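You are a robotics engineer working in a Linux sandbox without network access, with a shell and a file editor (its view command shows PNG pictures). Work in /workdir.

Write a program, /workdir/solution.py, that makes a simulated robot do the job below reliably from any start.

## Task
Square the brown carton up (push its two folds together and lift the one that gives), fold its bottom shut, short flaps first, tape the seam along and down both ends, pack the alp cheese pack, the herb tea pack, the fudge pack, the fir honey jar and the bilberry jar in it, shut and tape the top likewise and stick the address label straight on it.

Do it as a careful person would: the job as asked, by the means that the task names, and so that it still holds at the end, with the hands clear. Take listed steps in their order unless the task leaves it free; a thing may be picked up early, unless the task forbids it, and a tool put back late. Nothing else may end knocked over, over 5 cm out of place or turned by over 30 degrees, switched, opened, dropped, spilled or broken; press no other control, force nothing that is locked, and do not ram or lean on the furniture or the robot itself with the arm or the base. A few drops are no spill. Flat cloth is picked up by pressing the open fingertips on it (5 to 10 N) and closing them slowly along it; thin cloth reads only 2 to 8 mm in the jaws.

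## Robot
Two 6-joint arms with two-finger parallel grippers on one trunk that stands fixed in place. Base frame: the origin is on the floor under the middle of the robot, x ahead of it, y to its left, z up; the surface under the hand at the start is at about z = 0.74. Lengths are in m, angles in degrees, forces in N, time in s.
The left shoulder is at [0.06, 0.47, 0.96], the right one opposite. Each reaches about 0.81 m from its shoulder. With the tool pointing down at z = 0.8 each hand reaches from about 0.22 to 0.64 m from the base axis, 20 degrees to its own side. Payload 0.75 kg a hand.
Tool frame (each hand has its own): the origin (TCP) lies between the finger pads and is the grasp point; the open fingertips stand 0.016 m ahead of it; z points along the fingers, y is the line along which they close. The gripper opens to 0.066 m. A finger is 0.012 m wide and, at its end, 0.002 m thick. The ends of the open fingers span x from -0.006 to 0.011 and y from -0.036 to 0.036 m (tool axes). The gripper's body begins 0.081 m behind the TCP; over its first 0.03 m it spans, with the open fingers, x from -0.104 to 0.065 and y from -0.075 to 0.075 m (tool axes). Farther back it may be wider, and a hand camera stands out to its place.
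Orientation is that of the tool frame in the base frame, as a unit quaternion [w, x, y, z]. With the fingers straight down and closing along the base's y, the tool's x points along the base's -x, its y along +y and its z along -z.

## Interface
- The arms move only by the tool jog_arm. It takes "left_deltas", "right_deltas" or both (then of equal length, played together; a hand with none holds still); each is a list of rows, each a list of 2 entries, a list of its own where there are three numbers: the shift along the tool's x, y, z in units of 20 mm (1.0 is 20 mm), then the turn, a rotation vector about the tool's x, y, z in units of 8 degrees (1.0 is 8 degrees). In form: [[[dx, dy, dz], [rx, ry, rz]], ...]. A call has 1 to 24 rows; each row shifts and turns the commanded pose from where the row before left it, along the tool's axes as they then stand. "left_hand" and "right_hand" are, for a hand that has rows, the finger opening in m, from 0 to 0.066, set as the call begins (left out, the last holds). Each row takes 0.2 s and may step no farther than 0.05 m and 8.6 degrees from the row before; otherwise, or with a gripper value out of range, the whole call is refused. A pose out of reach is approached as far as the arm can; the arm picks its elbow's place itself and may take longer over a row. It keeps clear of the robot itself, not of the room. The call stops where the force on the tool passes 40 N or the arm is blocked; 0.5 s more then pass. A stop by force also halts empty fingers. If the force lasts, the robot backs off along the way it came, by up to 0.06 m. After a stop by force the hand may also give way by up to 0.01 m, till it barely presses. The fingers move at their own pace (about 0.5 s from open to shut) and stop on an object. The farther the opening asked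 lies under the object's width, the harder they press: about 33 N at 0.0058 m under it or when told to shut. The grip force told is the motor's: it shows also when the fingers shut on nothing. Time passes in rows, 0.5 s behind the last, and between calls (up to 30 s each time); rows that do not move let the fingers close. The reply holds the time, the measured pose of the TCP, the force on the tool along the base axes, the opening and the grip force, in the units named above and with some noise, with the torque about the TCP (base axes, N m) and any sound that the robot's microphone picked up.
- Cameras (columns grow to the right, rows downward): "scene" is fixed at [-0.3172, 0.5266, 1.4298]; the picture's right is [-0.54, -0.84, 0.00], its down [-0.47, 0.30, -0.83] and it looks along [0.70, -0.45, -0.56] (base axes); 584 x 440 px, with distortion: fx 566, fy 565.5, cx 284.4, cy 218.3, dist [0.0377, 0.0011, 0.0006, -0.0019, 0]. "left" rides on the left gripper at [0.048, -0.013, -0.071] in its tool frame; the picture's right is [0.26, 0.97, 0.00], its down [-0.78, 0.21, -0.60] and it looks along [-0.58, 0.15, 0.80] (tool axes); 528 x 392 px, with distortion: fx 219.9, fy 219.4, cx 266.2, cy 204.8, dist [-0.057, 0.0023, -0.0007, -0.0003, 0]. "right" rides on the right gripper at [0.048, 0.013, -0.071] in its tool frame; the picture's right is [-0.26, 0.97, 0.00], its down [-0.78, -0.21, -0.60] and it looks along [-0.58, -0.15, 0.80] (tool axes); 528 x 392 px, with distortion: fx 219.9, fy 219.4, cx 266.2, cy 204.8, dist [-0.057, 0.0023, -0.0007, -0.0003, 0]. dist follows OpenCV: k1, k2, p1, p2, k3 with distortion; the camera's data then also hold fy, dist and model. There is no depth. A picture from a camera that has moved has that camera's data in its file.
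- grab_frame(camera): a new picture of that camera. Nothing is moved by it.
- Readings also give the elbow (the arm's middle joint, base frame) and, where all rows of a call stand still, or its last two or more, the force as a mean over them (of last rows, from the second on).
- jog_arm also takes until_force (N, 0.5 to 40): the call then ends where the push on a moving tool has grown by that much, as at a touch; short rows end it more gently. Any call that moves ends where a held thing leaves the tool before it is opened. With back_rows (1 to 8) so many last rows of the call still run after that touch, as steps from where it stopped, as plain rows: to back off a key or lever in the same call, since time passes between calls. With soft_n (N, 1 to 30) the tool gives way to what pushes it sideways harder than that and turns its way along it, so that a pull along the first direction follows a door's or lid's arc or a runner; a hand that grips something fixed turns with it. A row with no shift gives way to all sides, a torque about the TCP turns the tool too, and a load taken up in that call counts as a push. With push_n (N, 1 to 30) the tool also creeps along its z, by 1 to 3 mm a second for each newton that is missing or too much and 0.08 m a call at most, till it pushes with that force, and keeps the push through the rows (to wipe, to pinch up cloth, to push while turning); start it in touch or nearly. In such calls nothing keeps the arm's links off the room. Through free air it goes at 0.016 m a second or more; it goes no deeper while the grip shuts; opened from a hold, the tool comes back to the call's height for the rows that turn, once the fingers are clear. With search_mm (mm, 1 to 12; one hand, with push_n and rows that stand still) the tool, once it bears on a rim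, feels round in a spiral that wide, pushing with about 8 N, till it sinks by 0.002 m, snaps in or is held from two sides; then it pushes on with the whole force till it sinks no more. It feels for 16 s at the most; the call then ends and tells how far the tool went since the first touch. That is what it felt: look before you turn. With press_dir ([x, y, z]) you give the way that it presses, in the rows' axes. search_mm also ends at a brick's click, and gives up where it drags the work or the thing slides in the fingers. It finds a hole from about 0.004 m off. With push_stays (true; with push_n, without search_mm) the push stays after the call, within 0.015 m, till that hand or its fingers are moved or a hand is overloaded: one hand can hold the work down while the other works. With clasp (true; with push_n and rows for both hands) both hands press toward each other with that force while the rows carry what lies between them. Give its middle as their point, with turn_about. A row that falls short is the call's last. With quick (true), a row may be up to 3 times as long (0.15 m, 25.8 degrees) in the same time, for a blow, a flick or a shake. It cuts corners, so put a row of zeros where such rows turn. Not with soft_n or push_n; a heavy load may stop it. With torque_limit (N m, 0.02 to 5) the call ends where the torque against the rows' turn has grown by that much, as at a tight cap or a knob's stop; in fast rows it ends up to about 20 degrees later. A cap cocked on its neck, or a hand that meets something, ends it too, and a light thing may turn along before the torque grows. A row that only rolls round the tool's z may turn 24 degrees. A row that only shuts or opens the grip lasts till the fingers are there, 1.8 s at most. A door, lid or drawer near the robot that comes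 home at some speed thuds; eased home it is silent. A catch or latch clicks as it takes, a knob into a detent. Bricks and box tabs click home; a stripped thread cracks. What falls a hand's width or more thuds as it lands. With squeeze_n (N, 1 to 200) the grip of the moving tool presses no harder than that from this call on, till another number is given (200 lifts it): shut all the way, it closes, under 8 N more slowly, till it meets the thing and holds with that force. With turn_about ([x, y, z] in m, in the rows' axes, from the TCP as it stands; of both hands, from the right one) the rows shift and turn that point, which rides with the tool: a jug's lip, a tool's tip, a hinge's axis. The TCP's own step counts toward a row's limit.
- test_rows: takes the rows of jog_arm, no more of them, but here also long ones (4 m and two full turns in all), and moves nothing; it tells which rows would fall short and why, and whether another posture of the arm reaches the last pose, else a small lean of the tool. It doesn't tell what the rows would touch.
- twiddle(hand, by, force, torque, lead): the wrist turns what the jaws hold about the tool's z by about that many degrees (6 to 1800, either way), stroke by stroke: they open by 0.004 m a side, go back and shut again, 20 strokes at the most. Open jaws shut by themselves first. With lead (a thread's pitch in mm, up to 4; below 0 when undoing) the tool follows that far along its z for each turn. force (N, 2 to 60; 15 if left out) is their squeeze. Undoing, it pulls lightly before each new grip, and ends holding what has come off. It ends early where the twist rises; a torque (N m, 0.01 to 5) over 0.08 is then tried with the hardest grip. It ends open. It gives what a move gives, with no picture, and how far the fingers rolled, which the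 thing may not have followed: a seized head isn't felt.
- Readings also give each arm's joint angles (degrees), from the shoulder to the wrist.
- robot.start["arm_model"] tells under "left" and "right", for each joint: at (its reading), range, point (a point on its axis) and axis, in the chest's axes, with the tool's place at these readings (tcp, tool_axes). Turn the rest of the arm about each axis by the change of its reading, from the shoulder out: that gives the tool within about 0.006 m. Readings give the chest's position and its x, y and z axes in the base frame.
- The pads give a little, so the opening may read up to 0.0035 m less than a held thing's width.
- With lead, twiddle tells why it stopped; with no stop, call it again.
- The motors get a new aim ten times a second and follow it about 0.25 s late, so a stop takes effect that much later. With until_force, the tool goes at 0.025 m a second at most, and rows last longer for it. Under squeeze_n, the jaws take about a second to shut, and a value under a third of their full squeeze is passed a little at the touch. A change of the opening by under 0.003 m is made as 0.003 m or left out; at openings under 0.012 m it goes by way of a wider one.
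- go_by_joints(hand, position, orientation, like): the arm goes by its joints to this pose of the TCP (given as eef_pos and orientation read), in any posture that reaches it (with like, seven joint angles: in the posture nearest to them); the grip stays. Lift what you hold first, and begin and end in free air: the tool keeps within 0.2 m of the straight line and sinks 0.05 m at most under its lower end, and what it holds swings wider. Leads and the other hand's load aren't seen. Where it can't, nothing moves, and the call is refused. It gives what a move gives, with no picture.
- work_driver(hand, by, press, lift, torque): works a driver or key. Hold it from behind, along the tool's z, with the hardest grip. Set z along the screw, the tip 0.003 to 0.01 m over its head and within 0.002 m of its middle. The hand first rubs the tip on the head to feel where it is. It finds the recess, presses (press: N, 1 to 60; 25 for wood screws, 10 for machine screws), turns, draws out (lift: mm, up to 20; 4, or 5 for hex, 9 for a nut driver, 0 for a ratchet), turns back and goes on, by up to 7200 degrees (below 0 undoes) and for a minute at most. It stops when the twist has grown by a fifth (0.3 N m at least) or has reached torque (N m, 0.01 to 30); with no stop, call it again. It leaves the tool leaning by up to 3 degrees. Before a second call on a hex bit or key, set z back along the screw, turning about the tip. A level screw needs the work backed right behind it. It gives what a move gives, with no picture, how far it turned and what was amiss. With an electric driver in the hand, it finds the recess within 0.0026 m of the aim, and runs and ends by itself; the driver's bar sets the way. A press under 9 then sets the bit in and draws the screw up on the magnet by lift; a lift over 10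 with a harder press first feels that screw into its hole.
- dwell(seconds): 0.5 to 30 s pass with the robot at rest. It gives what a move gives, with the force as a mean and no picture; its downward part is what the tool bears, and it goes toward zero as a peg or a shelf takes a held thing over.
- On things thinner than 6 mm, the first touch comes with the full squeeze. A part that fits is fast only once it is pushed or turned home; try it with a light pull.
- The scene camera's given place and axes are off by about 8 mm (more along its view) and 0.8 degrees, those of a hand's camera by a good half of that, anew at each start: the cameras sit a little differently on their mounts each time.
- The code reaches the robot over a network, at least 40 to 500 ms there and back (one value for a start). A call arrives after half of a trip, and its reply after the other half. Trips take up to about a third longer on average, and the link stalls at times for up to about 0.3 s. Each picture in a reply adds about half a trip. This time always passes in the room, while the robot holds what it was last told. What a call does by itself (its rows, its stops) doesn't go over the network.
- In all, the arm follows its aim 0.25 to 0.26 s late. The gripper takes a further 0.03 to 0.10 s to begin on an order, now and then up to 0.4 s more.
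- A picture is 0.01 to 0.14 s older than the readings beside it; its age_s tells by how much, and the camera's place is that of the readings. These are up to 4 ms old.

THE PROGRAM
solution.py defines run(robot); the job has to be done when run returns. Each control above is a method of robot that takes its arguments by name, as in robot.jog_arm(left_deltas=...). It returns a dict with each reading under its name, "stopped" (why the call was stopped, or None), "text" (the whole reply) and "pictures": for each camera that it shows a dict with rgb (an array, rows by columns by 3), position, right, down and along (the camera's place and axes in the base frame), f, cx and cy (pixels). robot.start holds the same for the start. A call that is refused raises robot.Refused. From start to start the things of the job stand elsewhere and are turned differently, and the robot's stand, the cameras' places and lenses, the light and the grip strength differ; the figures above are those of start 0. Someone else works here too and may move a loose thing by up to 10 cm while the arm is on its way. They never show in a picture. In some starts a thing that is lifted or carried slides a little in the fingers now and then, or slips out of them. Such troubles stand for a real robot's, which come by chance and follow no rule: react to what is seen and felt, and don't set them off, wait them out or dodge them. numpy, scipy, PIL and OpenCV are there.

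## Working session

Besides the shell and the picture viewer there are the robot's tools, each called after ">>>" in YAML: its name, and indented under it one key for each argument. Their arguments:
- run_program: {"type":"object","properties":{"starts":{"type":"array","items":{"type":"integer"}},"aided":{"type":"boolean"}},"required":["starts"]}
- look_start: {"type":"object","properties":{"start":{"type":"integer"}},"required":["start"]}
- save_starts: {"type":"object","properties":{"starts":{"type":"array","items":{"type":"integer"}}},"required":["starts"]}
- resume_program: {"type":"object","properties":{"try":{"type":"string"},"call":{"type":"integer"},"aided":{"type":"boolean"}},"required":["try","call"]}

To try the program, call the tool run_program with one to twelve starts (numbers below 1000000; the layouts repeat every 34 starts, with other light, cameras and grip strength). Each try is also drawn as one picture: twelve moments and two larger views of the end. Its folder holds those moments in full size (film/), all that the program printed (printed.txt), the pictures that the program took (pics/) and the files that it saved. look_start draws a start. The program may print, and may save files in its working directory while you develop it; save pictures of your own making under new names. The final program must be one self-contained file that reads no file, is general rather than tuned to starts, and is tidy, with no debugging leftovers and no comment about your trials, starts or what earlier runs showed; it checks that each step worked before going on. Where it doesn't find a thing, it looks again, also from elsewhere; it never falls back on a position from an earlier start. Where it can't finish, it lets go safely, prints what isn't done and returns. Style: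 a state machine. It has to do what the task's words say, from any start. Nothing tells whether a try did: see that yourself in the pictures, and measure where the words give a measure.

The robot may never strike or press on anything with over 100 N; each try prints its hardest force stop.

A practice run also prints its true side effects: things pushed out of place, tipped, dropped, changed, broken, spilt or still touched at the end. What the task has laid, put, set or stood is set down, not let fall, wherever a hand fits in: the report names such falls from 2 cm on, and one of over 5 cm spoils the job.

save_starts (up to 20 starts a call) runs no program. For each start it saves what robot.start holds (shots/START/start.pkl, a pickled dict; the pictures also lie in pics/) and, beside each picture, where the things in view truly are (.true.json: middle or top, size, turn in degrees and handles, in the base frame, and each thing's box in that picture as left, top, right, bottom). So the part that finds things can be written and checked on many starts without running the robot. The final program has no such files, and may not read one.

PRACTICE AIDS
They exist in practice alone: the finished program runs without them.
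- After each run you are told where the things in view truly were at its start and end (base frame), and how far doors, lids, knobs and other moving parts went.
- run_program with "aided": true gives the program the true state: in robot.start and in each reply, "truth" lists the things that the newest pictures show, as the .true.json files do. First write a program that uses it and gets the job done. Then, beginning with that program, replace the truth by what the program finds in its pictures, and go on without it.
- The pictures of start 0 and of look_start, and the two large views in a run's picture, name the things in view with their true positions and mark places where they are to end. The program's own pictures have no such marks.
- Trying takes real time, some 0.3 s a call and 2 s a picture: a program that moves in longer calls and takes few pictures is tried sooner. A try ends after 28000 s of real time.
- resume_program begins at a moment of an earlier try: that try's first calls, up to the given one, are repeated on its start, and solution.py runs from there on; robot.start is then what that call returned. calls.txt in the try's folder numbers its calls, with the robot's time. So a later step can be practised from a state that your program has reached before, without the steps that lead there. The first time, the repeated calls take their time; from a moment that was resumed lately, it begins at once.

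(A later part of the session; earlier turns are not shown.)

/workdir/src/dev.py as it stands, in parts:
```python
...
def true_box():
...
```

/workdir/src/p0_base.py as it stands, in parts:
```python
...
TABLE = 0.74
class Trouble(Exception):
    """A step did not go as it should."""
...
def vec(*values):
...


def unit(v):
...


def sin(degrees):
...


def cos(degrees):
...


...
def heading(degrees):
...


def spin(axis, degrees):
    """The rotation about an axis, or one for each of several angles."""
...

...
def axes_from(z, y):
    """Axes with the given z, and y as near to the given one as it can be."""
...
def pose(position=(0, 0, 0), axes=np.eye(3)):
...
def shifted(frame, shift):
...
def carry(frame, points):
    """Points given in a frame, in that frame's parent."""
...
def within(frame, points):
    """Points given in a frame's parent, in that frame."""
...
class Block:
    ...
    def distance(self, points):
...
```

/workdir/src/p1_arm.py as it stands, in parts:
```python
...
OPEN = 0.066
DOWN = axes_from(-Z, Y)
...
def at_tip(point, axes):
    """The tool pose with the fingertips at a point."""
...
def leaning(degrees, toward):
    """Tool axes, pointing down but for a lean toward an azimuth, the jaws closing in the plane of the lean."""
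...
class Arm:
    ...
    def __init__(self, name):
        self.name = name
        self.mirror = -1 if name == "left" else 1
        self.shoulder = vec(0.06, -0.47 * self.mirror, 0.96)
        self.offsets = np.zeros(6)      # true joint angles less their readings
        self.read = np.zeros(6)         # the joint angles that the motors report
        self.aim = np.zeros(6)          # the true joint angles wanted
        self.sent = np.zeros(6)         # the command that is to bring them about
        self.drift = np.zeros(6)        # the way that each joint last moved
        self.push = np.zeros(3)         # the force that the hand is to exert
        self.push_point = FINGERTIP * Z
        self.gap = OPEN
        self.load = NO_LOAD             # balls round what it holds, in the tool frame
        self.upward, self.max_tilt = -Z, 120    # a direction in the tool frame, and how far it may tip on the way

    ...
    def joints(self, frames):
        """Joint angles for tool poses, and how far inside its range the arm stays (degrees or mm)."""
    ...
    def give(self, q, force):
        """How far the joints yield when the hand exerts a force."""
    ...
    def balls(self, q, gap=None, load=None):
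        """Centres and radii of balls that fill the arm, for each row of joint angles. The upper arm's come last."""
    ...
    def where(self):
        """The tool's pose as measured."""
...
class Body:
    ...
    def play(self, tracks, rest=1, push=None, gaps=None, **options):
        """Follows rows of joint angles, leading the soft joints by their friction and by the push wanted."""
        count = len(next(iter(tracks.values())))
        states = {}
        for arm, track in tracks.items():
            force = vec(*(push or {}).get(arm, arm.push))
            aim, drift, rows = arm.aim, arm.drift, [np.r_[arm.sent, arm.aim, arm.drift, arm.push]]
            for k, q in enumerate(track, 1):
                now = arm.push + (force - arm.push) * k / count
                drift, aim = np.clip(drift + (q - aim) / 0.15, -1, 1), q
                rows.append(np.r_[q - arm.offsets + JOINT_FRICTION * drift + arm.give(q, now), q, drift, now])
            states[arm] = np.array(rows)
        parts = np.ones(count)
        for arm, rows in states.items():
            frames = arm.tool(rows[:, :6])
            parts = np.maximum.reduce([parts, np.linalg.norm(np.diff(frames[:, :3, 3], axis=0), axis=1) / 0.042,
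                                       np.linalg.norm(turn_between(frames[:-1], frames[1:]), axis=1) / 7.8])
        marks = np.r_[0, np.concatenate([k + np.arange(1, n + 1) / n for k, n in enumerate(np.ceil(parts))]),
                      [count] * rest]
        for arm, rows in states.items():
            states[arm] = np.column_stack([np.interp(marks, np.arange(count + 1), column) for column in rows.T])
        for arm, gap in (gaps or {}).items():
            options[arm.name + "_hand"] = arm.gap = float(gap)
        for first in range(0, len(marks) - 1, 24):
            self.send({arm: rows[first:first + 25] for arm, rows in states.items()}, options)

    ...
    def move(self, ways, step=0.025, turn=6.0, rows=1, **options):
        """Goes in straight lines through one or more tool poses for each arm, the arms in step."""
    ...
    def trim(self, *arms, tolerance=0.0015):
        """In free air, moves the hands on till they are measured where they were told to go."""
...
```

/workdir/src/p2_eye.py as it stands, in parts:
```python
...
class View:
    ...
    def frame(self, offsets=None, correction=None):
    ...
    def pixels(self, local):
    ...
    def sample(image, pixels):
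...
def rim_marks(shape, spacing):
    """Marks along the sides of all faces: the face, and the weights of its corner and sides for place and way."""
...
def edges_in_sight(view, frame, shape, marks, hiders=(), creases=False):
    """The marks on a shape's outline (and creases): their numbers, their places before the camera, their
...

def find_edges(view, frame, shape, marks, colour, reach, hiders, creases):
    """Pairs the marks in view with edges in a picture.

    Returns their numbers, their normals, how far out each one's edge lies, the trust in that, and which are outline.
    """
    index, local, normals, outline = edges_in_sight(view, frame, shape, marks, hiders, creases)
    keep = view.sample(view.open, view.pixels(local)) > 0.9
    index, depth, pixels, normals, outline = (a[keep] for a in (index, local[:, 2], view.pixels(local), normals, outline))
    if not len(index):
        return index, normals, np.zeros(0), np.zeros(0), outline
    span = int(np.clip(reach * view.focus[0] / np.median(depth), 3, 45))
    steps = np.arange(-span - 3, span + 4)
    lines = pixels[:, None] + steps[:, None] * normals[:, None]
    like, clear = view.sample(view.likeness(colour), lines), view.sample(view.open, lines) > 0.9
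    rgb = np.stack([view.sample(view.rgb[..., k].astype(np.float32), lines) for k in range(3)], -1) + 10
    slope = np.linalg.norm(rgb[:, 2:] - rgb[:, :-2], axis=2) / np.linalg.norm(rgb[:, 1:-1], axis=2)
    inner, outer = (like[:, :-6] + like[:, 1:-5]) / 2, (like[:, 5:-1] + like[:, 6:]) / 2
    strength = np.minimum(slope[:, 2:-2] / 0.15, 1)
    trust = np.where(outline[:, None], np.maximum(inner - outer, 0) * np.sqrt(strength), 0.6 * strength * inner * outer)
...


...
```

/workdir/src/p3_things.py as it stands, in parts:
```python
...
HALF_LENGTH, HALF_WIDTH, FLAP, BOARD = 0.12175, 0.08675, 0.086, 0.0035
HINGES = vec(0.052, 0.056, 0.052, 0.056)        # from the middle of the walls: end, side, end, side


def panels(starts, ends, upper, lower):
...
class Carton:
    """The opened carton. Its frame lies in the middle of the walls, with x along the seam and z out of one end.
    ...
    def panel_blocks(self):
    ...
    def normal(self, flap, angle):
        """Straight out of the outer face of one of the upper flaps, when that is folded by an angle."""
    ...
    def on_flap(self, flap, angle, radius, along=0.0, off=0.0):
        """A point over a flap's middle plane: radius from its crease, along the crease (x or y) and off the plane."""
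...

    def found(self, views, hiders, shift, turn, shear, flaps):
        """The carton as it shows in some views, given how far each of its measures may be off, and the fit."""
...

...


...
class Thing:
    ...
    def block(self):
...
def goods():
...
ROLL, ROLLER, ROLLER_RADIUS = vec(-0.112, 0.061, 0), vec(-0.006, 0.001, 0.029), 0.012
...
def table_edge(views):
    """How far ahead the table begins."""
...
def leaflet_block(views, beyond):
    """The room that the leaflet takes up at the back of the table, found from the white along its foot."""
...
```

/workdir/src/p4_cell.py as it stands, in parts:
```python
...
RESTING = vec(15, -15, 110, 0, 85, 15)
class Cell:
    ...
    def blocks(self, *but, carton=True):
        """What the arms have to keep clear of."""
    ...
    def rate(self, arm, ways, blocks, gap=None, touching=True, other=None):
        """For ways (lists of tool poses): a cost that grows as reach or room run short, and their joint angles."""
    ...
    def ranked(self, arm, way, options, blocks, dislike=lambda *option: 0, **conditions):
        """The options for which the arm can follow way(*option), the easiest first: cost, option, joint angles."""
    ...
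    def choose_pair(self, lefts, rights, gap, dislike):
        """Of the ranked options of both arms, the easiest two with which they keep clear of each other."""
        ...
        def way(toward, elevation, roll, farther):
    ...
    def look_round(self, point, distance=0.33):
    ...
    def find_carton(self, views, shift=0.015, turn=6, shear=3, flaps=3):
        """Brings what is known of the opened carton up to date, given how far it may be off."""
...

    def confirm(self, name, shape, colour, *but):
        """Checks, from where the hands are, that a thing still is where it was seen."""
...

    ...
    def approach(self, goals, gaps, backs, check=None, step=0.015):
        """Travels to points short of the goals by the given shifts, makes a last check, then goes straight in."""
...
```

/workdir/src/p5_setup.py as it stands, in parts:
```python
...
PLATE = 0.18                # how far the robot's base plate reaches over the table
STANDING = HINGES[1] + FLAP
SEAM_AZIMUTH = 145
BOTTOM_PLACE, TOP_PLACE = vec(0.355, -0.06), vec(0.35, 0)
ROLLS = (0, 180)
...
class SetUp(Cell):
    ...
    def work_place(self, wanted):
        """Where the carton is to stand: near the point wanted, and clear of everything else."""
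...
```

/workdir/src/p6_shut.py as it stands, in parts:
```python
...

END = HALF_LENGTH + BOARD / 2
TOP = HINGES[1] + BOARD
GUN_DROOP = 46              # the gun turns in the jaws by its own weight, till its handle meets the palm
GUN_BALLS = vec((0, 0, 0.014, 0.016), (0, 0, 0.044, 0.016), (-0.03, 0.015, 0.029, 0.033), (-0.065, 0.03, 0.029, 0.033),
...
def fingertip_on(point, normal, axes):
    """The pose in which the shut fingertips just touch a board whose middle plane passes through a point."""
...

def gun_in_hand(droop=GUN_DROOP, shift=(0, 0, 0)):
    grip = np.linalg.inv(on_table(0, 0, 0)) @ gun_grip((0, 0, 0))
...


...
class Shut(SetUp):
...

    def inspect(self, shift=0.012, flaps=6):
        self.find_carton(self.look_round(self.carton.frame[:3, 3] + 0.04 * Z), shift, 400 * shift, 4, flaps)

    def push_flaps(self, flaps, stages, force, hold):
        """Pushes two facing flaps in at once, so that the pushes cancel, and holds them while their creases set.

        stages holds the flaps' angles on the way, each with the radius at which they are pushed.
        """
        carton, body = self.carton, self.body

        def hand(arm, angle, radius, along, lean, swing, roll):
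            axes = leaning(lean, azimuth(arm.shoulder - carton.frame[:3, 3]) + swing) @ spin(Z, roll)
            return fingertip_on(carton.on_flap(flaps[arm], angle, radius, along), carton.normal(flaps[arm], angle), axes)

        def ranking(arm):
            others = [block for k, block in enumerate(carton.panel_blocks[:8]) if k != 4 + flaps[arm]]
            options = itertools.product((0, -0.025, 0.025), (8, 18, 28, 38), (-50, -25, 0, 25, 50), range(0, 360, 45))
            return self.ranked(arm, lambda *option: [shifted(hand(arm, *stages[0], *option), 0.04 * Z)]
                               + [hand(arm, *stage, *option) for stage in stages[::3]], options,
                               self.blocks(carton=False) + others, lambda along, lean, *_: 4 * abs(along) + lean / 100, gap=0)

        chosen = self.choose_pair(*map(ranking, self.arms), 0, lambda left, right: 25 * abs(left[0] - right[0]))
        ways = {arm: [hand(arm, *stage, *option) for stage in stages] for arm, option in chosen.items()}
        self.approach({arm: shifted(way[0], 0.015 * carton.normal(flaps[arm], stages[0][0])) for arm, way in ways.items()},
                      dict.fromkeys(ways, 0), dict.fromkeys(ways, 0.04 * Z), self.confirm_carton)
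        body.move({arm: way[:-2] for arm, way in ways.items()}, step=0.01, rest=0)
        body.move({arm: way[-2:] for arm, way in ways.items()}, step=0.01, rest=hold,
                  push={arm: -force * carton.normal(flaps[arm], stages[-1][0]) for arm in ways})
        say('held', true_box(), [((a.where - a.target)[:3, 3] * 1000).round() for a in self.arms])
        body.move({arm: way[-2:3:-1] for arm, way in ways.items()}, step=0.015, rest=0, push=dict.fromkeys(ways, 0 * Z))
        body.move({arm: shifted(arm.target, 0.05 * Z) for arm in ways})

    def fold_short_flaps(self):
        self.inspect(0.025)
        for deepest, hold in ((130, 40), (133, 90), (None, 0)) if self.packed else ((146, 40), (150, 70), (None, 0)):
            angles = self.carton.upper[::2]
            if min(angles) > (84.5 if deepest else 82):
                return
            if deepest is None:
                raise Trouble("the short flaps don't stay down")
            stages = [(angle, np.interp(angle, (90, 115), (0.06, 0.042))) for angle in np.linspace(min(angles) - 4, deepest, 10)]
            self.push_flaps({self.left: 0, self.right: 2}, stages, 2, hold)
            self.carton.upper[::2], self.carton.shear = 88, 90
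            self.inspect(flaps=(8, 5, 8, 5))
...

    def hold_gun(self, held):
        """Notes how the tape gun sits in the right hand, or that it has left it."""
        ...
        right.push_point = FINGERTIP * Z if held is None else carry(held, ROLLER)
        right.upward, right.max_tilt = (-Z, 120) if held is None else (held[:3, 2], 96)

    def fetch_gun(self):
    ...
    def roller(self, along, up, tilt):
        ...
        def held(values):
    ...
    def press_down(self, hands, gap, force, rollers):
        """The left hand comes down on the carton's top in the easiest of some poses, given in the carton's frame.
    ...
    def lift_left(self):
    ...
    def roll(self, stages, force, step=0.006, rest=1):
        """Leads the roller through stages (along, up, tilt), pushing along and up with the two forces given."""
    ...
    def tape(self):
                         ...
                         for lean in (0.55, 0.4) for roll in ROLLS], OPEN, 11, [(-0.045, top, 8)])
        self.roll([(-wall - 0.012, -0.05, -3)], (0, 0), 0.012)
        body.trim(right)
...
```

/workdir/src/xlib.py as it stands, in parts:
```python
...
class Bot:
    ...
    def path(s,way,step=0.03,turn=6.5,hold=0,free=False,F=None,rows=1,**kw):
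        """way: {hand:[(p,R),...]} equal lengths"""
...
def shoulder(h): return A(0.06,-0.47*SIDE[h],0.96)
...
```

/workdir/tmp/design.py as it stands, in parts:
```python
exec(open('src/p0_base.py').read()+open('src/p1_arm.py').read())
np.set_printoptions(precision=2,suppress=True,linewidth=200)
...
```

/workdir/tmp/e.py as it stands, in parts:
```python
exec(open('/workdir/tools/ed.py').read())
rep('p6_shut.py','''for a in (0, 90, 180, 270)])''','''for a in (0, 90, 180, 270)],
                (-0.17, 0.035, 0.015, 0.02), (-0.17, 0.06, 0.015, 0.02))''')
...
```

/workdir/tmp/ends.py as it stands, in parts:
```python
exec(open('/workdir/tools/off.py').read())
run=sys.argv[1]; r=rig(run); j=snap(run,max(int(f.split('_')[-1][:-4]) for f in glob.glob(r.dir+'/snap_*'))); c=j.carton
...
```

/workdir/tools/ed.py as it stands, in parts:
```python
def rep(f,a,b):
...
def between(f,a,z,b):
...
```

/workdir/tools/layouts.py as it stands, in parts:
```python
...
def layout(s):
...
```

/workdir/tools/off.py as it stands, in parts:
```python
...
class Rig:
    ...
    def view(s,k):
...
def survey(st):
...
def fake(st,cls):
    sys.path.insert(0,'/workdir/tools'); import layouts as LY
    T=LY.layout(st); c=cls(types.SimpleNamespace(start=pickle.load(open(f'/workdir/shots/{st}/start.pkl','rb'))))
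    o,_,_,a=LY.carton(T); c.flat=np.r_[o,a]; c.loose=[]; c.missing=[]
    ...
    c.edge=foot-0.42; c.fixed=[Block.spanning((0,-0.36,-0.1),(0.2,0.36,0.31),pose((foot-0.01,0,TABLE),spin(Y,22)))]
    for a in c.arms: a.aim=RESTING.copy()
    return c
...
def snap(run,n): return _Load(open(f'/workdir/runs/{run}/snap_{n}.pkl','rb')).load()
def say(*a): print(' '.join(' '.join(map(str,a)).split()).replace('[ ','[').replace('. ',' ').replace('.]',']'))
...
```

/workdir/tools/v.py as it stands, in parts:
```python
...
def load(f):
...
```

View /workdir/tmp/m.png

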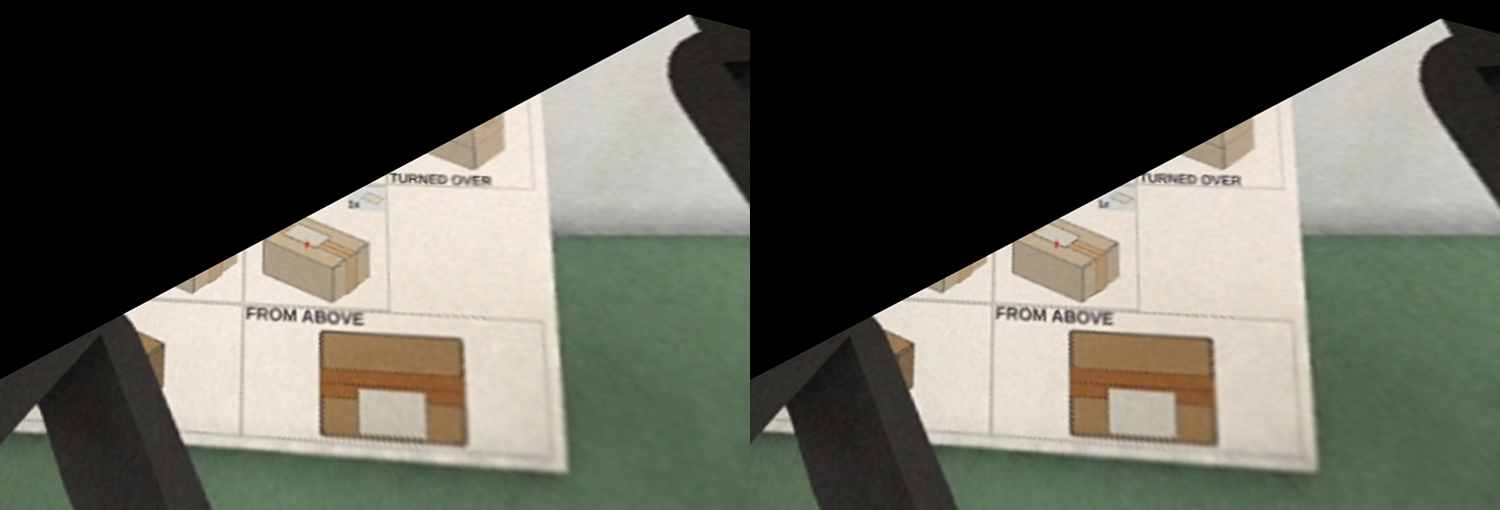

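```bash
cd /workdir; cat > tmp/e1.py <<'EOF'
import sys; sys.path.insert(0,'tools')
from ed import *
# weight of the load
rep('p1_arm.py','''        self.upward, self.max_tilt''','''        self.weight = 0.0
        self.upward, self.max_tilt''')
rep('p1_arm.py','''arm.give(q, now), q''','''arm.give(q, now + arm.weight * Z), q''')
# flap search
rep('p3_things.py','''    def found(self, views, hiders,''','''    def flap_angle(self, views, flap, angles):
        """The least of some angles at which the pictures show a sharp edge along the rim of an upper flap."""
        scores = []
        for angle in angles:
            shape = replace(self, upper=np.where(np.arange(4) == flap, angle, self.upper)).shape
            marks = faces, places, _ = rim_marks(shape, 0.006)
            marks = [part[(faces == 4 + flap) & (places[:, 2] > 0.3)] for part in marks]
            steps = np.concatenate([brightness_steps(view, shape, marks) for view in views])
            scores.append(np.minimum(steps / 0.2, 1).sum() / (len(steps) + 15))
        return angles[np.argmax(np.array(scores) >= 0.9 * max(scores))]

    def found(self, views, hiders,''')
rep('p2_eye.py','''def find_edges(''','''def brightness_steps(view, shape, marks):
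    """How much the brightness changes, as a logarithm, at each of the marks in plain view."""
    _, local, normals, _ = edges_in_sight(view, view.frame(), shape, marks, creases=True)
    lines = view.pixels(local)[:, None] + np.arange(-3, 4)[:, None] * normals[:, None]
    levels = view.sample(np.log(view.rgb.sum(2) + 30.0), lines)[(view.sample(view.open, lines) > 0.9).all(1)]
    return np.abs(levels[:, 2:] - levels[:, :-2]).max(1, initial=0)


def find_edges(''')
rep('p3_things.py','''HINGES = vec(0.052, 0.056, 0.052, 0.056)        # from the middle of the walls: end, side, end, side
''','''HINGES = vec(0.052, 0.056, 0.052, 0.056)        # from the middle of the walls: end, side, end, side
END, SIDE, TOP = HALF_LENGTH + BOARD / 2, HALF_WIDTH + BOARD / 2, HINGES[1] + BOARD     # the outside, once it is shut
''')
rep('p6_shut.py','''END = HALF_LENGTH + BOARD / 2
TOP = HINGES[1] + BOARD
GUN_DROOP = 46 ''','''GUN_WEIGHT = 5
GUN_DROOP = 48 ''')
between('p6_shut.py','''    def inspect(self''','''    def hold_gun(''','''    def push_flaps(self, flaps, stages, force, hold):
        """Pushes two facing flaps at once, so that the pushes cancel, and holds them while their creases set.

        stages holds the flaps' angles on the way, each with the radius at which they are pushed.
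        """
        carton, body = self.carton, self.body
        inward = np.sign(stages[-1][0] - stages[0][0])

        def away(arm, stage):
            return inward * carton.normal(flaps[arm], stage[0])

        def hand(arm, stage, *option):
            return self.finger_at_flap(arm, flaps[arm], *stage, inward, *option)

        def ranking(arm):
            others = [block for k, block in enumerate(carton.panel_blocks[:8]) if k != 4 + flaps[arm]]
            return self.ranked(arm, lambda *option: [shifted(hand(arm, stages[0], *option), 0.04 * Z)]
                               + [hand(arm, stage, *option) for stage in stages[::3]], FLAP_OPTIONS,
                               self.blocks(carton=False) + others, flap_dislike, gap=0)

        chosen = self.choose_pair(*map(ranking, self.arms), 0, lambda left, right: 25 * abs(left[0] - right[0]))
        ways = {arm: [hand(arm, stage, *option) for stage in stages] for arm, option in chosen.items()}
        self.approach({arm: shifted(way[0], 0.015 * away(arm, stages[0])) for arm, way in ways.items()},
                      dict.fromkeys(ways, 0), dict.fromkeys(ways, 0.04 * Z), self.confirm_carton)
        body.move({arm: way[:-2] for arm, way in ways.items()}, step=0.01, rest=0)
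        body.move({arm: way[-2:] for arm, way in ways.items()}, step=0.01, rest=hold,
                  push={arm: -force * away(arm, stages[-1]) for arm in ways})
        say('held', true_box(), [((a.where - a.target)[:3, 3] * 1000).round() for a in self.arms])
        body.move({arm: way[-2:3:-1] for arm, way in ways.items()}, step=0.015, rest=0, push=dict.fromkeys(ways, 0 * Z))
        body.move({arm: shifted(arm.target, 0.05 * Z) for arm in ways})

    def finger_at_flap(self, arm, flap, angle, radius, inward, along, out, aside, roll):
        """The shut hand on a flap's outer (inward = 1) or inner face, leaning outward and toward its own shoulder."""
        carton = self.carton
        outward, crease = carton.outward(flap), carton.outward(flap + 1)
        lean = out * outward + aside * crease * np.sign(crease @ (arm.shoulder - carton.frame[:3, 3]))
        axes = axes_from(-Z - lean * np.interp(angle, (90, 140), (1, 0.6)), carton.outward(roll / 90))
        return fingertip_on(carton.on_flap(flap, angle, radius, along), inward * carton.normal(flap, angle), axes)

    def fold_short_flaps(self):
        """Folds them in far past level, since they spring back by two fifths. The goods limit that at the top."""
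        self.inspect(0.025)
        enough = 68 if self.packed else 83
        for deepest in (128, 134, None) if self.packed else (150, 157, None):
            angles = self.carton.upper[::2]
            if min(angles) >= enough:
                return
            if deepest is None:
                raise Trouble("the short flaps don't stay down")
            stages = [(angle, np.interp(angle, (-20, 10, 90, 115), (0.075, 0.06, 0.06, 0.042)))
                      for angle in np.linspace(min(angles) - 6, deepest, 10)]
            self.push_flaps({self.left: 0, self.right: 2}, stages, 2, 12)
            self.carton.upper[::2], self.carton.shear = 0.59 * deepest, 90
            self.inspect(flaps=(8, 5, 8, 5), search=np.arange(60, 94, 2))

    def fold_long_flaps(self):
        self.inspect()
        for last in False, False, True:
            angles = self.carton.upper[1::2]
            if min(angles) > 46:
                return
            if last:
                raise Trouble("the long flaps don't stay down")
            stages = [(angle, np.interp(angle, (-40, 0), (0.078, 0.055))) for angle in np.linspace(min(angles) - 4, 91, 10)]
            self.push_flaps({self.left: 3, self.right: 1}, stages, 7, 12)
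            self.carton.upper[:] = 90, 54, 90, 54
            self.inspect(flaps=(1, 8, 1, 8))

''')
rep('p6_shut.py','''def gun_in_hand(''','''def flap_dislike(along, out, aside, _):
    return 4 * abs(along) + 0.5 * np.hypot(out, aside)


def gun_in_hand(''')
rep('p6_shut.py','''GUN_WEIGHT = 5
''','''FLAP_OPTIONS = list(itertools.product((0, -0.025, 0.025), (-0.1, 0.1, 0.35, 0.65), (-0.2, 0.05, 0.3, 0.55, 0.8), range(0, 360, 45)))
GUN_WEIGHT = 5
''')
rep('p6_shut.py','''        right.upward, right.max_tilt = (-Z, 120) if held is None else (held[:3, 2], 96)
''','''        right.weight, right.upward, right.max_tilt = (0, -Z, 120) if held is None else (GUN_WEIGHT, held[:3, 2], 96)
''')
rep('p4_cell.py','''    def confirm(self''','''    def inspect(self, shift=0.012, flaps=6, search=()):
        """Looks at the standing carton from both sides. The short flaps are sought among the angles in search."""
        views = self.look_round(self.carton.frame[:3, 3] + 0.04 * Z)
        self.find_carton(views, shift, 400 * shift, 4, flaps)
        if len(search):
            self.carton.upper[::2] = [self.carton.flap_angle(views, flap, search) for flap in (0, 2)]
            say('short flaps', self.carton.upper)
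        return views

    def confirm(self''')
between('p6_shut.py','''        self.roll([(-wall - 0.012, -0.05''',None,'''        self.roll([(-wall - 0.012, -LEG, -3)], (0, 0), 0.012)
        body.trim(right)
        self.roll([(-wall, -LEG, -3)], (3, 0), 0.003, 3)
        self.roll([(-wall, 0, 0)], (3, 0))
        self.roll([(-wall, top + 0.004, 2)], (0, 0), 0.003)
        body.trim(right, tolerance=0.004)
        self.roll([(-END + 0.002, top + 0.004, 4)], (0, 0), 0.004)
        self.roll([(-END + 0.006, top, 5)], (0, -9), 0.002)
        self.roll([(-0.085, top, 8)], (0, -9))
        self.roll([(-0.045, top, 8)], (0, -9))
        self.lift_left()
        self.carton.upper[:] = 90
        self.press_down([at_tip(vec(0, -0.066, TOP), leaning(lean, toward) @ spin(Z, roll))
                         for lean, toward in ((42, -65), (48, -75)) for roll in ROLLS], 0, 11,
                        [(-0.045, top, 8), (0.02, top, 20), (0.07, top, 32)])
        for along, tilt in (0.02, 20), (0.07, 32), (END - 0.004, 48):
            self.roll([(along, top, tilt)], (0, -9))
        self.roll([(END + 0.007, top + 0.002, 54), (wall + 0.002, top, 58), (wall + 0.005, 0.005, 60),
                   (wall + 0.003, -0.002, 63)], (0, 0), 0.004)
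        for up in -0.01, -0.035, -LEG:
            self.roll([(wall, up, 63)], (-3, 0), 0.005)
        self.roll([(wall + 0.015, -LEG, 58), (wall + 0.03, -0.04, 50), (wall + 0.04, -0.01, 40)], (0, 0), 0.008)
        self.roll([(wall + 0.045, 0.05, 25), (wall, 0.08, 20)], (0, 0), 0.012)
        self.lift_left()
''')
rep('p6_shut.py','''GUN_WEIGHT = 5
''','''LEG = 0.06                  # how far the tape runs down either end
GUN_WEIGHT = 5
''')
rep('p5_setup.py','''STANDING = HINGES[1] + FLAP
''','''STANDING, SITTING = HINGES[1] + FLAP, 0.058     # the height of the carton's middle, on open flaps and on shut ones
''')
EOF
python3 tmp/e1.py; cat tools/layouts.py | head -30; cat > tmp/t5.py <<'EOF'
import sys; sys.path.insert(0,'/workdir/tools')
from off import *
for st in range(34):
    c=fake(st,Shut); G=[g for g in c.goods if g.place is not None]
    f=lambda p:min(g.block.distance(vec(*p,TABLE+0.01)) for g in G)
    print(st,'edge %.3f'%c.edge,'flat',c.flat.round(2),'goods clear %.3f %.3f'%(f((0.36,0)),f((0.37,-0.03))),'gun',c.gun.place is not None and c.gun.place.round(2),'label',c.label.place is not None and c.label.place.round(2),c.missing)
EOF
python3 tmp/t5.py
```

```text
import json,glob,numpy as np
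def layout(s):
    T={}
    for f in glob.glob(f'/workdir/shots/{s}/pics/*.true.json'):
        for t in json.load(open(f))['things']: T[t['name']]=t
    return T
def carton(T):
    c=T.get('brown carton') or T['brown carton inside']; a=np.radians(c['yaw']+90); ex=np.array([np.cos(a),np.sin(a)]); ey=np.array([-ex[1],ex[0]])
    o=np.array(c['centre'][:2])-0.085*ey if 'centre' in c else np.array(c['top'][:2])-0.085*ey+0.05*ex
    return o,ex,ey,c['yaw']+90
GOODS=['alp cheese pack','herb tea pack','fudge pack','fir honey jar','bilberry jar']
0 edge 0.240 flat [ 0.43 -0.08 27.  ] goods clear 0.196 0.223 gun False label [ 0.48 -0.59 22.  ] ['tape gun']
1 edge 0.240 flat [0.42 0.   0.  ] goods clear 0.266 0.298 gun False label [ 0.39 -0.45  0.  ] ['tape gun']
2 edge 0.240 flat [ 0.41  0.04 11.  ] goods clear 0.302 0.323 gun False label [ 0.38 -0.45 31.  ] ['tape gun']
3 edge 0.240 flat [ 0.47 -0.1   0.  ] goods clear 0.137 0.167 gun False label [ 0.44 -0.55  0.  ] ['tape gun']
4 edge 0.167 flat [ 0.29 -0.01 12.  ] goods clear 0.239 0.271 gun False label [  0.26  -0.48 -31.  ] ['tape gun']
5 edge 0.240 flat [0.37 0.05 0.  ] goods clear 0.302 0.333 gun False label [ 0.34 -0.4   0.  ] ['tape gun']
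6 edge 0.240 flat [ 0.42 -0.04 12.  ] goods clear 0.209 0.240 gun False label [ 0.41 -0.53  7.  ] ['tape gun']
7 edge 0.240 flat [0.45 0.04 5.  ] goods clear 0.294 0.324 gun [ 0.57 -0.31  1.  ] label [ 0.26 -0.42 -9.  ] []
8 edge 0.240 flat [ 0.35 -0.13 31.  ] goods clear 0.144 0.175 gun [ 0.62 -0.4  10.  ] label [ 0.29 -0.57 18.  ] []
9 edge 0.240 flat [ 0.42 -0.1   0.  ] goods clear 0.155 0.184 gun False label [ 0.39 -0.55  0.  ] ['tape gun']
10 edge 0.240 flat [ 0.47 -0.1   0.  ] goods clear 0.150 0.181 gun False label [ 0.44 -0.55  0.  ] ['tape gun']
11 edge 0.240 flat [ 0.49 -0.07  7.  ] goods clear 0.149 0.181 gun False label [  0.46  -0.5  -10.  ] ['tape gun']
12 edge 0.240 flat [ 0.35 -0.06  8.  ] goods clear 0.200 0.230 gun False label [ 0.44 -0.55 33.  ] ['tape gun']
13 edge 0.240 flat [ 0.43 -0.04  0.  ] goods clear 0.233 0.264 gun False label [ 0.31 -0.53 13.  ] ['tape gun']
14 edge 0.240 flat [0.42 0.1  0.  ] goods clear 0.345 0.377 gun [ 0.58 -0.23  5.  ] label [ 0.39 -0.35  0.  ] []
15 edge 0.240 flat [0.42 0.   0.  ] goods clear 0.234 0.264 gun False label [ 0.39 -0.45  0.  ] ['tape gun']
16 edge 0.240 flat [ 0.45 -0.08  9.  ] goods clear 0.204 0.223 gun False label [ 0.55 -0.52 -6.  ] ['tape gun']
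17 edge 0.240 flat [ 0.43 -0.04 21.  ] goods clear 0.246 0.266 gun False label [  0.46  -0.5  -20.  ] ['tape gun']
18 edge 0.240 flat [  0.38   0.12 -15.  ] goods clear 0.385 0.404 gun [ 0.65 -0.33  0.  ] label [ 0.41 -0.44  5.  ] []
19 edge 0.240 flat [0.46 0.11 5.  ] goods clear 0.338 0.366 gun False label [  0.53  -0.37 -20.  ] ['tape gun']
20 edge 0.240 flat [  0.45   0.12 -11.  ] goods clear 0.305 0.337 gun [ 0.55 -0.2   7.  ] label [ 0.42 -0.37  9.  ] []
21 edge 0.240 flat [ 0.38 -0.05  7.  ] goods clear 0.236 0.263 gun False label [ 0.44 -0.52  0.  ] ['tape gun']
22 edge 0.240 flat [ 0.35  0.03 14.  ] goods clear 0.289 0.304 gun False label [ 0.3  -0.42 11.  ] ['tape gun']
23 edge 0.240 flat [0.42 0.   0.  ] goods clear 0.239 0.271 gun False label [ 0.39 -0.45  0.  ] ['tape gun']
24 edge 0.240 flat [ 0.42 -0.03 16.  ] goods clear 0.240 0.271 gun False label [ 0.48 -0.48  2.  ] ['tape gun']
25 edge 0.240 flat [ 0.43  0.05 -4.  ] goods clear 0.324 0.345 gun [ 0.58 -0.28  5.  ] label [ 0.39 -0.4   0.  ] []
26 edge 0.240 flat [ 0.44 -0.06  3.  ] goods clear 0.224 0.249 gun False label [  0.4   -0.58 -24.  ] ['tape gun']
27 edge 0.240 flat [ 0.34 -0.13  7.  ] goods clear 0.143 0.175 gun False label [ 0.32 -0.55 -4.  ] ['tape gun']
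28 edge 0.240 flat [ 0.34  0.06 13.  ] goods clear 0.306 0.337 gun False label [ 0.36 -0.37  2.  ] ['tape gun']
29 edge 0.240 flat [ 0.47 -0.1   0.  ] goods clear 0.169 0.193 gun False label [ 0.44 -0.55  0.  ] ['tape gun']
30 edge 0.240 flat [ 0.37 -0.05  0.  ] goods clear 0.188 0.219 gun False label [ 0.34 -0.5   0.  ] ['tape gun']
31 edge 0.240 flat [ 0.44 -0.11 -8.  ] goods clear 0.173 0.194 gun False label [ 0.56 -0.56 10.  ] ['tape gun']
32 edge 0.240 flat [0.47 0.05 0.  ] goods clear 0.297 0.325 gun [ 0.63 -0.28  5.  ] label [ 0.44 -0.4   0.  ] []
33 edge 0.240 flat [  0.36   0.02 -25.  ] goods clear 0.272 0.298 gun False label [ 0.32 -0.46 -4.  ] ['tape gun']
```

```bash
cd /workdir; cat > tmp/t5.py <<'EOF'
import sys; sys.path.insert(0,'/workdir/tools')
from off import *
out={}
for st in range(34):
    r=survey(st); out[st]=dict(T=r.truth,edge=table_edge(r.V),leaflet=leaflet_block(r.V,r.flat[0]+0.1).frame,flat=r.flat)
pickle.dump(out,open('/workdir/tmp/lay.pkl','wb'))
EOF
time python3 tmp/t5.py; python3 - <<'EOF'
s=open('/workdir/tools/off.py').read()
s=s.replace("T=LY.layout(st);","L=pickle.load(open('/workdir/tmp/lay.pkl','rb'))[st]; T={**L['T'],**LY.layout(st)};")
s=s.replace("    for a in c.arms: a.aim=RESTING.copy()","    c.edge=L['edge']; c.fixed[0].frame=L['leaflet']; c.gun_home=c.gun.place\n    for a in c.arms: a.aim=RESTING.copy()")
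open('/workdir/tools/off.py','w').write(s)
EOF
cat > tmp/t5.py <<'EOF'
import sys; sys.path.insert(0,'/workdir/tools')
from off import *
for st in range(34):
    c=fake(st,Shut); G=[g for g in c.goods if g.place is not None]
    f=lambda p,G:min(g.block.distance(vec(*p,TABLE+0.01)) for g in G)
    print(st,'edge %.3f foot %.3f'%(c.edge,carry(c.fixed[0].frame,(-0.1,0,-0.105))[0]),'goods %.3f gun %.3f'%(f((0.36,0),G),min(b.distance(vec(0.37,-0.03,0.75)) for b in c.gun.blocks)),c.work_place(BOTTOM_PLACE)[:2],c.work_place(TOP_PLACE)[:2],c.missing or '')
EOF
python3 tmp/t5.py
```

```text
Traceback (most recent call last):
  File "/workdir/tmp/t5.py", line 5, in <module>
    r=survey(st); out[st]=dict(T=r.truth,edge=table_edge(r.V),leaflet=leaflet_block(r.V,r.flat[0]+0.1).frame,flat=r.flat)
  File "/workdir/tools/off.py", line 34, in survey
    cal=pickle.load(open('/workdir/tmp/cal.pkl','rb'))[st]; r=Rig(f'044_start{st}')
        ~~~~~~~~~~~~~~~~~~~~~~~~~~~~~~~~~~~~~~~~~~~~~~^^^^
KeyError: 1

real	0m2.111s
user	0m2.140s
sys	0m0.194s
Traceback (most recent call last):
  File "/workdir/tmp/t5.py", line 4, in <module>
    c=fake(st,Shut); G=[g for g in c.goods if g.place is not None]
  File "/workdir/tools/off.py", line 57, in fake
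    L=pickle.load(open('/workdir/tmp/lay.pkl','rb'))[st]; T={**L['T'],**LY.layout(st)}; c=cls(types.SimpleNamespace(start=pickle.load(open(f'/workdir/shots/{st}/start.pkl','rb'))))
                  ~~~~^^^^^^^^^^^^^^^^^^^^^^^^^^^^^
FileNotFoundError: [Errno 2] No such file or directory: '/workdir/tmp/lay.pkl'
```

```bash
cd /workdir; ls -d runs/04[34]* runs/045* | tr '\n' ' '; cat > tmp/t6.py <<'EOF'
import sys; sys.path.insert(0,'/workdir/tools')
from off import *
import layouts as LY
out={}; cal=pickle.load(open('/workdir/tmp/cal.pkl','rb'))
for st in range(34):
    T={}; L=None; edge=0.24
    for d in sorted(glob.glob(f'/workdir/runs/0[45]*_start{st}')):
        run=os.path.basename(d)
        if os.path.exists(d+'/snap_0.pkl') and L is None:
            ns=sorted(int(f.split('_')[-1][:-4]) for f in glob.glob(d+'/snap_*'))
            if len(ns)>1:
                try: j=snap(run,ns[1]); L=j.fixed[0].frame; edge=j.edge
                except Exception as e: pass
        if os.path.exists(d+'/shots.pkl') and not T and (os.path.exists(d+'/snap_0.pkl') or run[:3]=='044'):
            T={t['name']:t for e in pickle.load(open(d+'/shots.pkl','rb'))[:23] for t in e['truth'] or []}
    if L is None and st in cal:
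        r=survey(st); edge=table_edge(r.V); L=leaflet_block(r.V,r.flat[0]+0.1).frame
    out[st]=dict(T=T,edge=edge,leaflet=L)
    print(st,bool(T),round(edge,3),end='; ')
pickle.dump(out,open('/workdir/tmp/lay.pkl','wb'))
EOF
python3 tmp/t6.py;  python3 - <<'EOF'
s=open('/workdir/tools/off.py').read()
s=s.replace("    c.edge=L['edge']; c.fixed[0].frame=L['leaflet']; c.gun_home=c.gun.place\n","""    if L['leaflet'] is not None: c.edge=L['edge']; c.fixed[0].frame=L['leaflet']
    if c.gun.place is None: c.gun.place=c.flat+(0.18,-0.34,0); c.gun.place[2]=0; c.loose.append(c.gun)
    c.gun_home=c.gun.place
""")
open('/workdir/tools/off.py','w').write(s)
EOF
python3 tmp/t5.py
```

```text
runs/043_start1 runs/044_start0 runs/044_start13 runs/044_start19 runs/044_start20 runs/044_start21 runs/044_start26 runs/044_start4 runs/044_start8 runs/045_start4 0 True 0.22; 1 False 0.24; 2 False 0.24; 3 False 0.24; 4 True 0.205; 5 False 0.24; 6 False 0.24; 7 True 0.205; 8 True 0.195; 9 False 0.24; 10 False 0.24; 11 False 0.24; 12 False 0.24; 13 True 0.195; 14 False 0.24; 15 False 0.24; 16 False 0.24; 17 False 0.24; 18 False 0.24; 19 True 0.33; 20 True 0.22; 21 True 0.23; 22 False 0.24; 23 False 0.24; 24 False 0.24; 25 False 0.24; 26 True 0.225; 27 False 0.24; 28 False 0.24; 29 False 0.24; 30 False 0.24; 31 False 0.24; 32 False 0.24; 33 False 0.24; 0 edge 0.220 foot 0.640 goods 0.196 gun 0.292 [ 0.35 -0.06] [0.35 0.  ] 
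1 edge 0.240 foot 0.650 goods 0.266 gun 0.211 [ 0.35 -0.06] [0.35 0.  ] ['tape gun']
2 edge 0.240 foot 0.650 goods 0.302 gun 0.168 [ 0.34 -0.04] [0.35 0.  ] ['tape gun']
3 edge 0.240 foot 0.650 goods 0.137 gun 0.322 [ 0.35 -0.06] [ 0.35 -0.03] ['tape gun']
4 edge 0.205 foot 0.590 goods 0.239 gun 0.241 [ 0.35 -0.06] [0.35 0.  ] 
5 edge 0.240 foot 0.650 goods 0.302 gun 0.148 [0.34 0.  ] [0.35 0.  ] ['tape gun']
6 edge 0.240 foot 0.650 goods 0.209 gun 0.245 [ 0.35 -0.06] [0.35 0.  ] ['tape gun']
7 edge 0.205 foot 0.655 goods 0.294 gun 0.173 [ 0.34 -0.04] [0.35 0.  ] 
8 edge 0.195 foot 0.660 goods 0.144 gun 0.298 [ 0.35 -0.06] [ 0.35 -0.02] 
9 edge 0.240 foot 0.650 goods 0.155 gun 0.305 [ 0.35 -0.06] [0.35 0.  ] ['tape gun']
10 edge 0.240 foot 0.650 goods 0.150 gun 0.322 [ 0.35 -0.06] [ 0.35 -0.01] ['tape gun']
11 edge 0.240 foot 0.650 goods 0.149 gun 0.303 [ 0.35 -0.06] [ 0.34 -0.02] ['tape gun']
12 edge 0.240 foot 0.650 goods 0.200 gun 0.251 [ 0.35 -0.06] [0.35 0.  ] ['tape gun']
13 edge 0.195 foot 0.600 goods 0.233 gun 0.270 [ 0.35 -0.06] [0.35 0.  ] 
14 edge 0.240 foot 0.650 goods 0.345 gun 0.111 [0.34 0.03] [0.34 0.03] 
15 edge 0.240 foot 0.650 goods 0.234 gun 0.211 [ 0.35 -0.06] [0.35 0.  ] ['tape gun']
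16 edge 0.240 foot 0.650 goods 0.204 gun 0.300 [ 0.35 -0.06] [0.35 0.  ] ['tape gun']
17 edge 0.240 foot 0.650 goods 0.246 gun 0.250 [ 0.35 -0.06] [0.35 0.  ] ['tape gun']
18 edge 0.240 foot 0.650 goods 0.385 gun 0.228 [ 0.35 -0.06] [0.35 0.  ] 
19 edge 0.330 foot 0.750 goods 0.338 gun 0.153 [0.42 0.  ] [0.42 0.  ] 
20 edge 0.220 foot 0.630 goods 0.305 gun 0.076 [ 0.36 -0.06] [0.35 0.08] 
21 edge 0.230 foot 0.665 goods 0.236 gun 0.269 [ 0.35 -0.06] [0.35 0.  ] 
22 edge 0.240 foot 0.650 goods 0.289 gun 0.165 [ 0.35 -0.02] [0.35 0.  ] ['tape gun']
23 edge 0.240 foot 0.650 goods 0.239 gun 0.211 [ 0.35 -0.06] [0.35 0.  ] ['tape gun']
24 edge 0.240 foot 0.650 goods 0.240 gun 0.238 [ 0.35 -0.06] [0.35 0.  ] ['tape gun']
25 edge 0.240 foot 0.650 goods 0.324 gun 0.157 [ 0.34 -0.02] [0.35 0.  ] 
26 edge 0.225 foot 0.645 goods 0.224 gun 0.294 [ 0.35 -0.06] [0.35 0.  ] 
27 edge 0.240 foot 0.650 goods 0.143 gun 0.322 [ 0.35 -0.06] [ 0.35 -0.03] ['tape gun']
28 edge 0.240 foot 0.650 goods 0.306 gun 0.132 [0.35 0.02] [0.35 0.02] ['tape gun']
29 edge 0.240 foot 0.650 goods 0.169 gun 0.322 [ 0.35 -0.06] [0.35 0.  ] ['tape gun']
30 edge 0.240 foot 0.650 goods 0.188 gun 0.246 [ 0.35 -0.06] [0.35 0.  ] ['tape gun']
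31 edge 0.240 foot 0.650 goods 0.173 gun 0.317 [ 0.35 -0.06] [0.35 0.  ] ['tape gun']
32 edge 0.240 foot 0.650 goods 0.297 gun 0.180 [ 0.35 -0.06] [0.35 0.  ] 
33 edge 0.240 foot 0.650 goods 0.272 gun 0.177 [ 0.35 -0.03] [0.35 0.  ] ['tape gun']
```

```bash
cd /workdir; cat > src/p7_pack.py <<'EOF'


# ---------------------------------------------------------------- turning over and packing

FLOOR = -HINGES[0] + BOARD / 2
GRIP_DEPTH = 0.023
# Where the goods go, along and across the seam. They stand staggered, which leaves room for the fingers.
SLOTS = {"herb tea pack": (0.06, 0.03), "alp cheese pack": (-0.06, 0.033), "fudge pack": (0, -0.033),
         "fir honey jar": (0.059, -0.049), "bilberry jar": (-0.059, -0.049)}


def clasping(frame, arm, pitch, height, back=0.0, swing=0, roll=0):
    """The open hand with one of the carton's upright corners between its fingertips."""
    slant = (52 if arm.name == "left" else 45) + swing
    outward, across = heading(-slant), heading(90 - slant)
    point = vec(END, -SIDE, height) + (back - OPEN / 2 * sin(2 * slant)) * outward + OPEN / 2 * cos(2 * slant) * across
    axes = spin(across, pitch) @ axes_from(-outward, -across) @ spin(Z, roll)
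    return frame @ pose(axes=spin(Z, 90 + 90 * arm.mirror)) @ at_tip(point, axes)


def diagonal(frame):
    """The direction from the corner that the right hand clasps to that of the left."""
    return frame[:3, :3] @ unit(vec(END, -SIDE, 0))


def gripping(frame, thing, yaw, tilt):
    """The hand across a thing that stands in a frame."""
    return frame @ at_tip((thing.high[2] - GRIP_DEPTH) * Z, spin(Z, yaw) @ spin(Y, tilt) @ DOWN)
EOF
cat > tmp/t7.py <<'EOF'
import sys; sys.path.insert(0,'/workdir/tools')
from off import *
j=fake(4,Shut); j.loose=[]; r,l=j.right,j.left; j.hold_gun(gun_in_hand(49)); wall=END+ROLLER_RADIUS; j.flat=None
for z in 0.882,0.798:
  for az in 135,145,155:
    print('z',z,'az',az)
    for x in 0.35,0.39,0.42:
        row=[]
        for y in -0.06,-0.03,0,0.03:
            j.carton=Carton(pose((x,y,z),spin(Z,az)),90,vec(0,-50,0,-50)-vec(27,0,27,0))
            m=[round(r.joints(j.roller(*s))[1]) for s in ((-wall-0.04,-0.02,0),(-wall,-0.06,-3),(wall,0,63),(wall,-0.06,63),(wall+0.045,0.05,25))]
            t=f'{min(m[:2]):3d} {min(m[2:]):3d}'
            if z<0.8:
                for side in 1,-1:
                    cs=[]
                    for g in j.goods:
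                        u,v=SLOTS[g.name]; F=j.carton.frame@pose((u,v*side,FLOOR),spin(Z,90))
                        yaws=(0,180) if 'pack' in g.name else range(0,360,15)
                        ways=[[shifted(gripping(F,g,yaw,tilt),h*Z) for h in (0.14,0.05,0)] for yaw in yaws for tilt in range(-32,33,8)]
                        cs.append(j.rate(l,ways,j.carton.panel_blocks[:8],gap=0.058)[0].min())
                    t+=f' [{max(cs):.1f} {j.goods[np.argmax(cs)].name[:3]}]'
            row.append(t)
        print('  x',x,' | '.join(row))
EOF
python3 tmp/t7.py
```

```text
z 0.882 az 135
  x 0.35  36 -52 |  36 -81 |  37 -109 |  37 -138
  x 0.39  39 -47 |  39 -76 |  40 -104 |  41 -134
  x 0.42  42 -44 |  42 -73 |  34 -102 |  21 -131
z 0.882 az 145
  x 0.35  43   5 |  42 -19 |  43 -46 |  36 -75
  x 0.39  43   6 |  33 -18 |  21 -43 |   7 -68
  x 0.42  20   4 |  10 -20 |  -2 -44 | -14 -69
z 0.882 az 155
  x 0.35  38  32 |  26  25 |  14   2 |  -1 -22
  x 0.39   7  34 |  -4  26 | -16   3 | -29 -22
  x 0.42 -17  35 | -27  25 | -39   2 | -52 -23
z 0.798 az 135
  x 0.35  22 -35 [inf her] [inf her] |  21 -65 [inf her] [inf her] |  22 -94 [inf her] [inf her] |  23 -124 [inf her] [inf her]
  x 0.39  25 -30 [inf her] [inf her] |  25 -60 [inf her] [inf her] |  25 -89 [inf her] [inf her] |  26 -119 [inf her] [inf her]
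  x 0.42  28 -28 [inf her] [inf her] |  28 -57 [inf her] [inf her] |  29 -87 [inf her] [inf her] |  30 -117 [inf her] [inf her]
z 0.798 az 145
  x 0.35  29  10 [inf her] [inf her] |  29  -1 [inf her] [inf her] |  29 -30 [inf her] [inf her] |  29 -59 [inf her] [inf her]
  x 0.39  33  12 [inf her] [inf her] |  33   3 [inf her] [inf her] |  33 -22 [inf her] [inf her] |  34 -52 [inf her] [inf her]
  x 0.42  37  13 [inf her] [inf her] |  35   5 [inf her] [inf her] |  32 -18 [inf her] [inf her] |  23 -48 [inf her] [inf her]
z 0.798 az 155
  x 0.35  38  24 [inf her] [inf her] |  38  19 [inf her] [inf her] |  36  13 [inf her] [inf her] |  32   5 [inf her] [inf her]
  x 0.39  35  26 [inf her] [inf her] |  31  21 [inf her] [inf her] |  21  15 [inf her] [inf her] |   7   8 [inf her] [inf her]
  x 0.42  21  27 [inf her] [inf her] |  10  22 [inf her] [inf her] |  -3  16 [inf her] [inf her] | -17   9 [inf her] [inf her]
```

```bash
cd /workdir; cat > tmp/t8.py <<'EOF'
import sys; sys.path.insert(0,'/workdir/tools')
from off import *
j=fake(4,Shut); j.loose=[]; r,l=j.right,j.left
j.carton=Carton(pose((0.35,0,0.798),spin(Z,152)),90,vec(0,-50,0,-50)-vec(27,0,27,0)); g=j.goods[0]; B=j.carton.panel_blocks[:8]
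F=j.carton.frame@pose((0.06,0.03,FLOOR),spin(Z,90))
for yaw in 0,180:
  for tilt in range(-32,33,16):
    W=np.array([shifted(gripping(F,g,yaw,tilt),h*Z) for h in (0.14,0.05,0)]); q,m=l.joints(W); C,R=l.balls(q,0.058)
    D=np.array([b.distance(C)-R for b in B]); k=np.unravel_index(D.argmin(),D.shape); print(yaw,tilt,m.round(),D.min().round(3),k,within(W[k[1]],C[k[1],k[2]]).round(3))
EOF
python3 tmp/t8.py
```

```text
0 -32 [41. 33. 27.] -0.012 (np.int64(4), np.int64(2), np.int64(24)) [-0.    -0.058 -0.092]
0 -16 [38. 31. 26.] -0.006 (np.int64(4), np.int64(2), np.int64(24)) [-0.    -0.058 -0.092]
0 0 [31. 25. 21.] -0.007 (np.int64(5), np.int64(2), np.int64(31)) [-0.082  0.    -0.12 ]
0 16 [20. 16. 12.] -0.014 (np.int64(5), np.int64(2), np.int64(31)) [-0.082 -0.    -0.12 ]
0 32 [-8.  2. -2.] -0.02 (np.int64(5), np.int64(2), np.int64(33)) [-0.     0.    -0.128]
180 -32 [-8.  2. -2.] -0.02 (np.int64(5), np.int64(2), np.int64(33)) [ 0.    -0.    -0.128]
180 -16 [20. 16. 12.] -0.008 (np.int64(5), np.int64(2), np.int64(29)) [ 0.05  -0.012 -0.086]
180 0 [31. 25. 21.] -0.004 (np.int64(4), np.int64(2), np.int64(28)) [ 0.     0.058 -0.092]
180 16 [38. 31. 26.] -0.011 (np.int64(7), np.int64(2), np.int64(31)) [-0.082 -0.    -0.12 ]
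180 32 [41. 33. 27.] -0.017 (np.int64(7), np.int64(1), np.int64(31)) [-0.082 -0.    -0.12 ]
```

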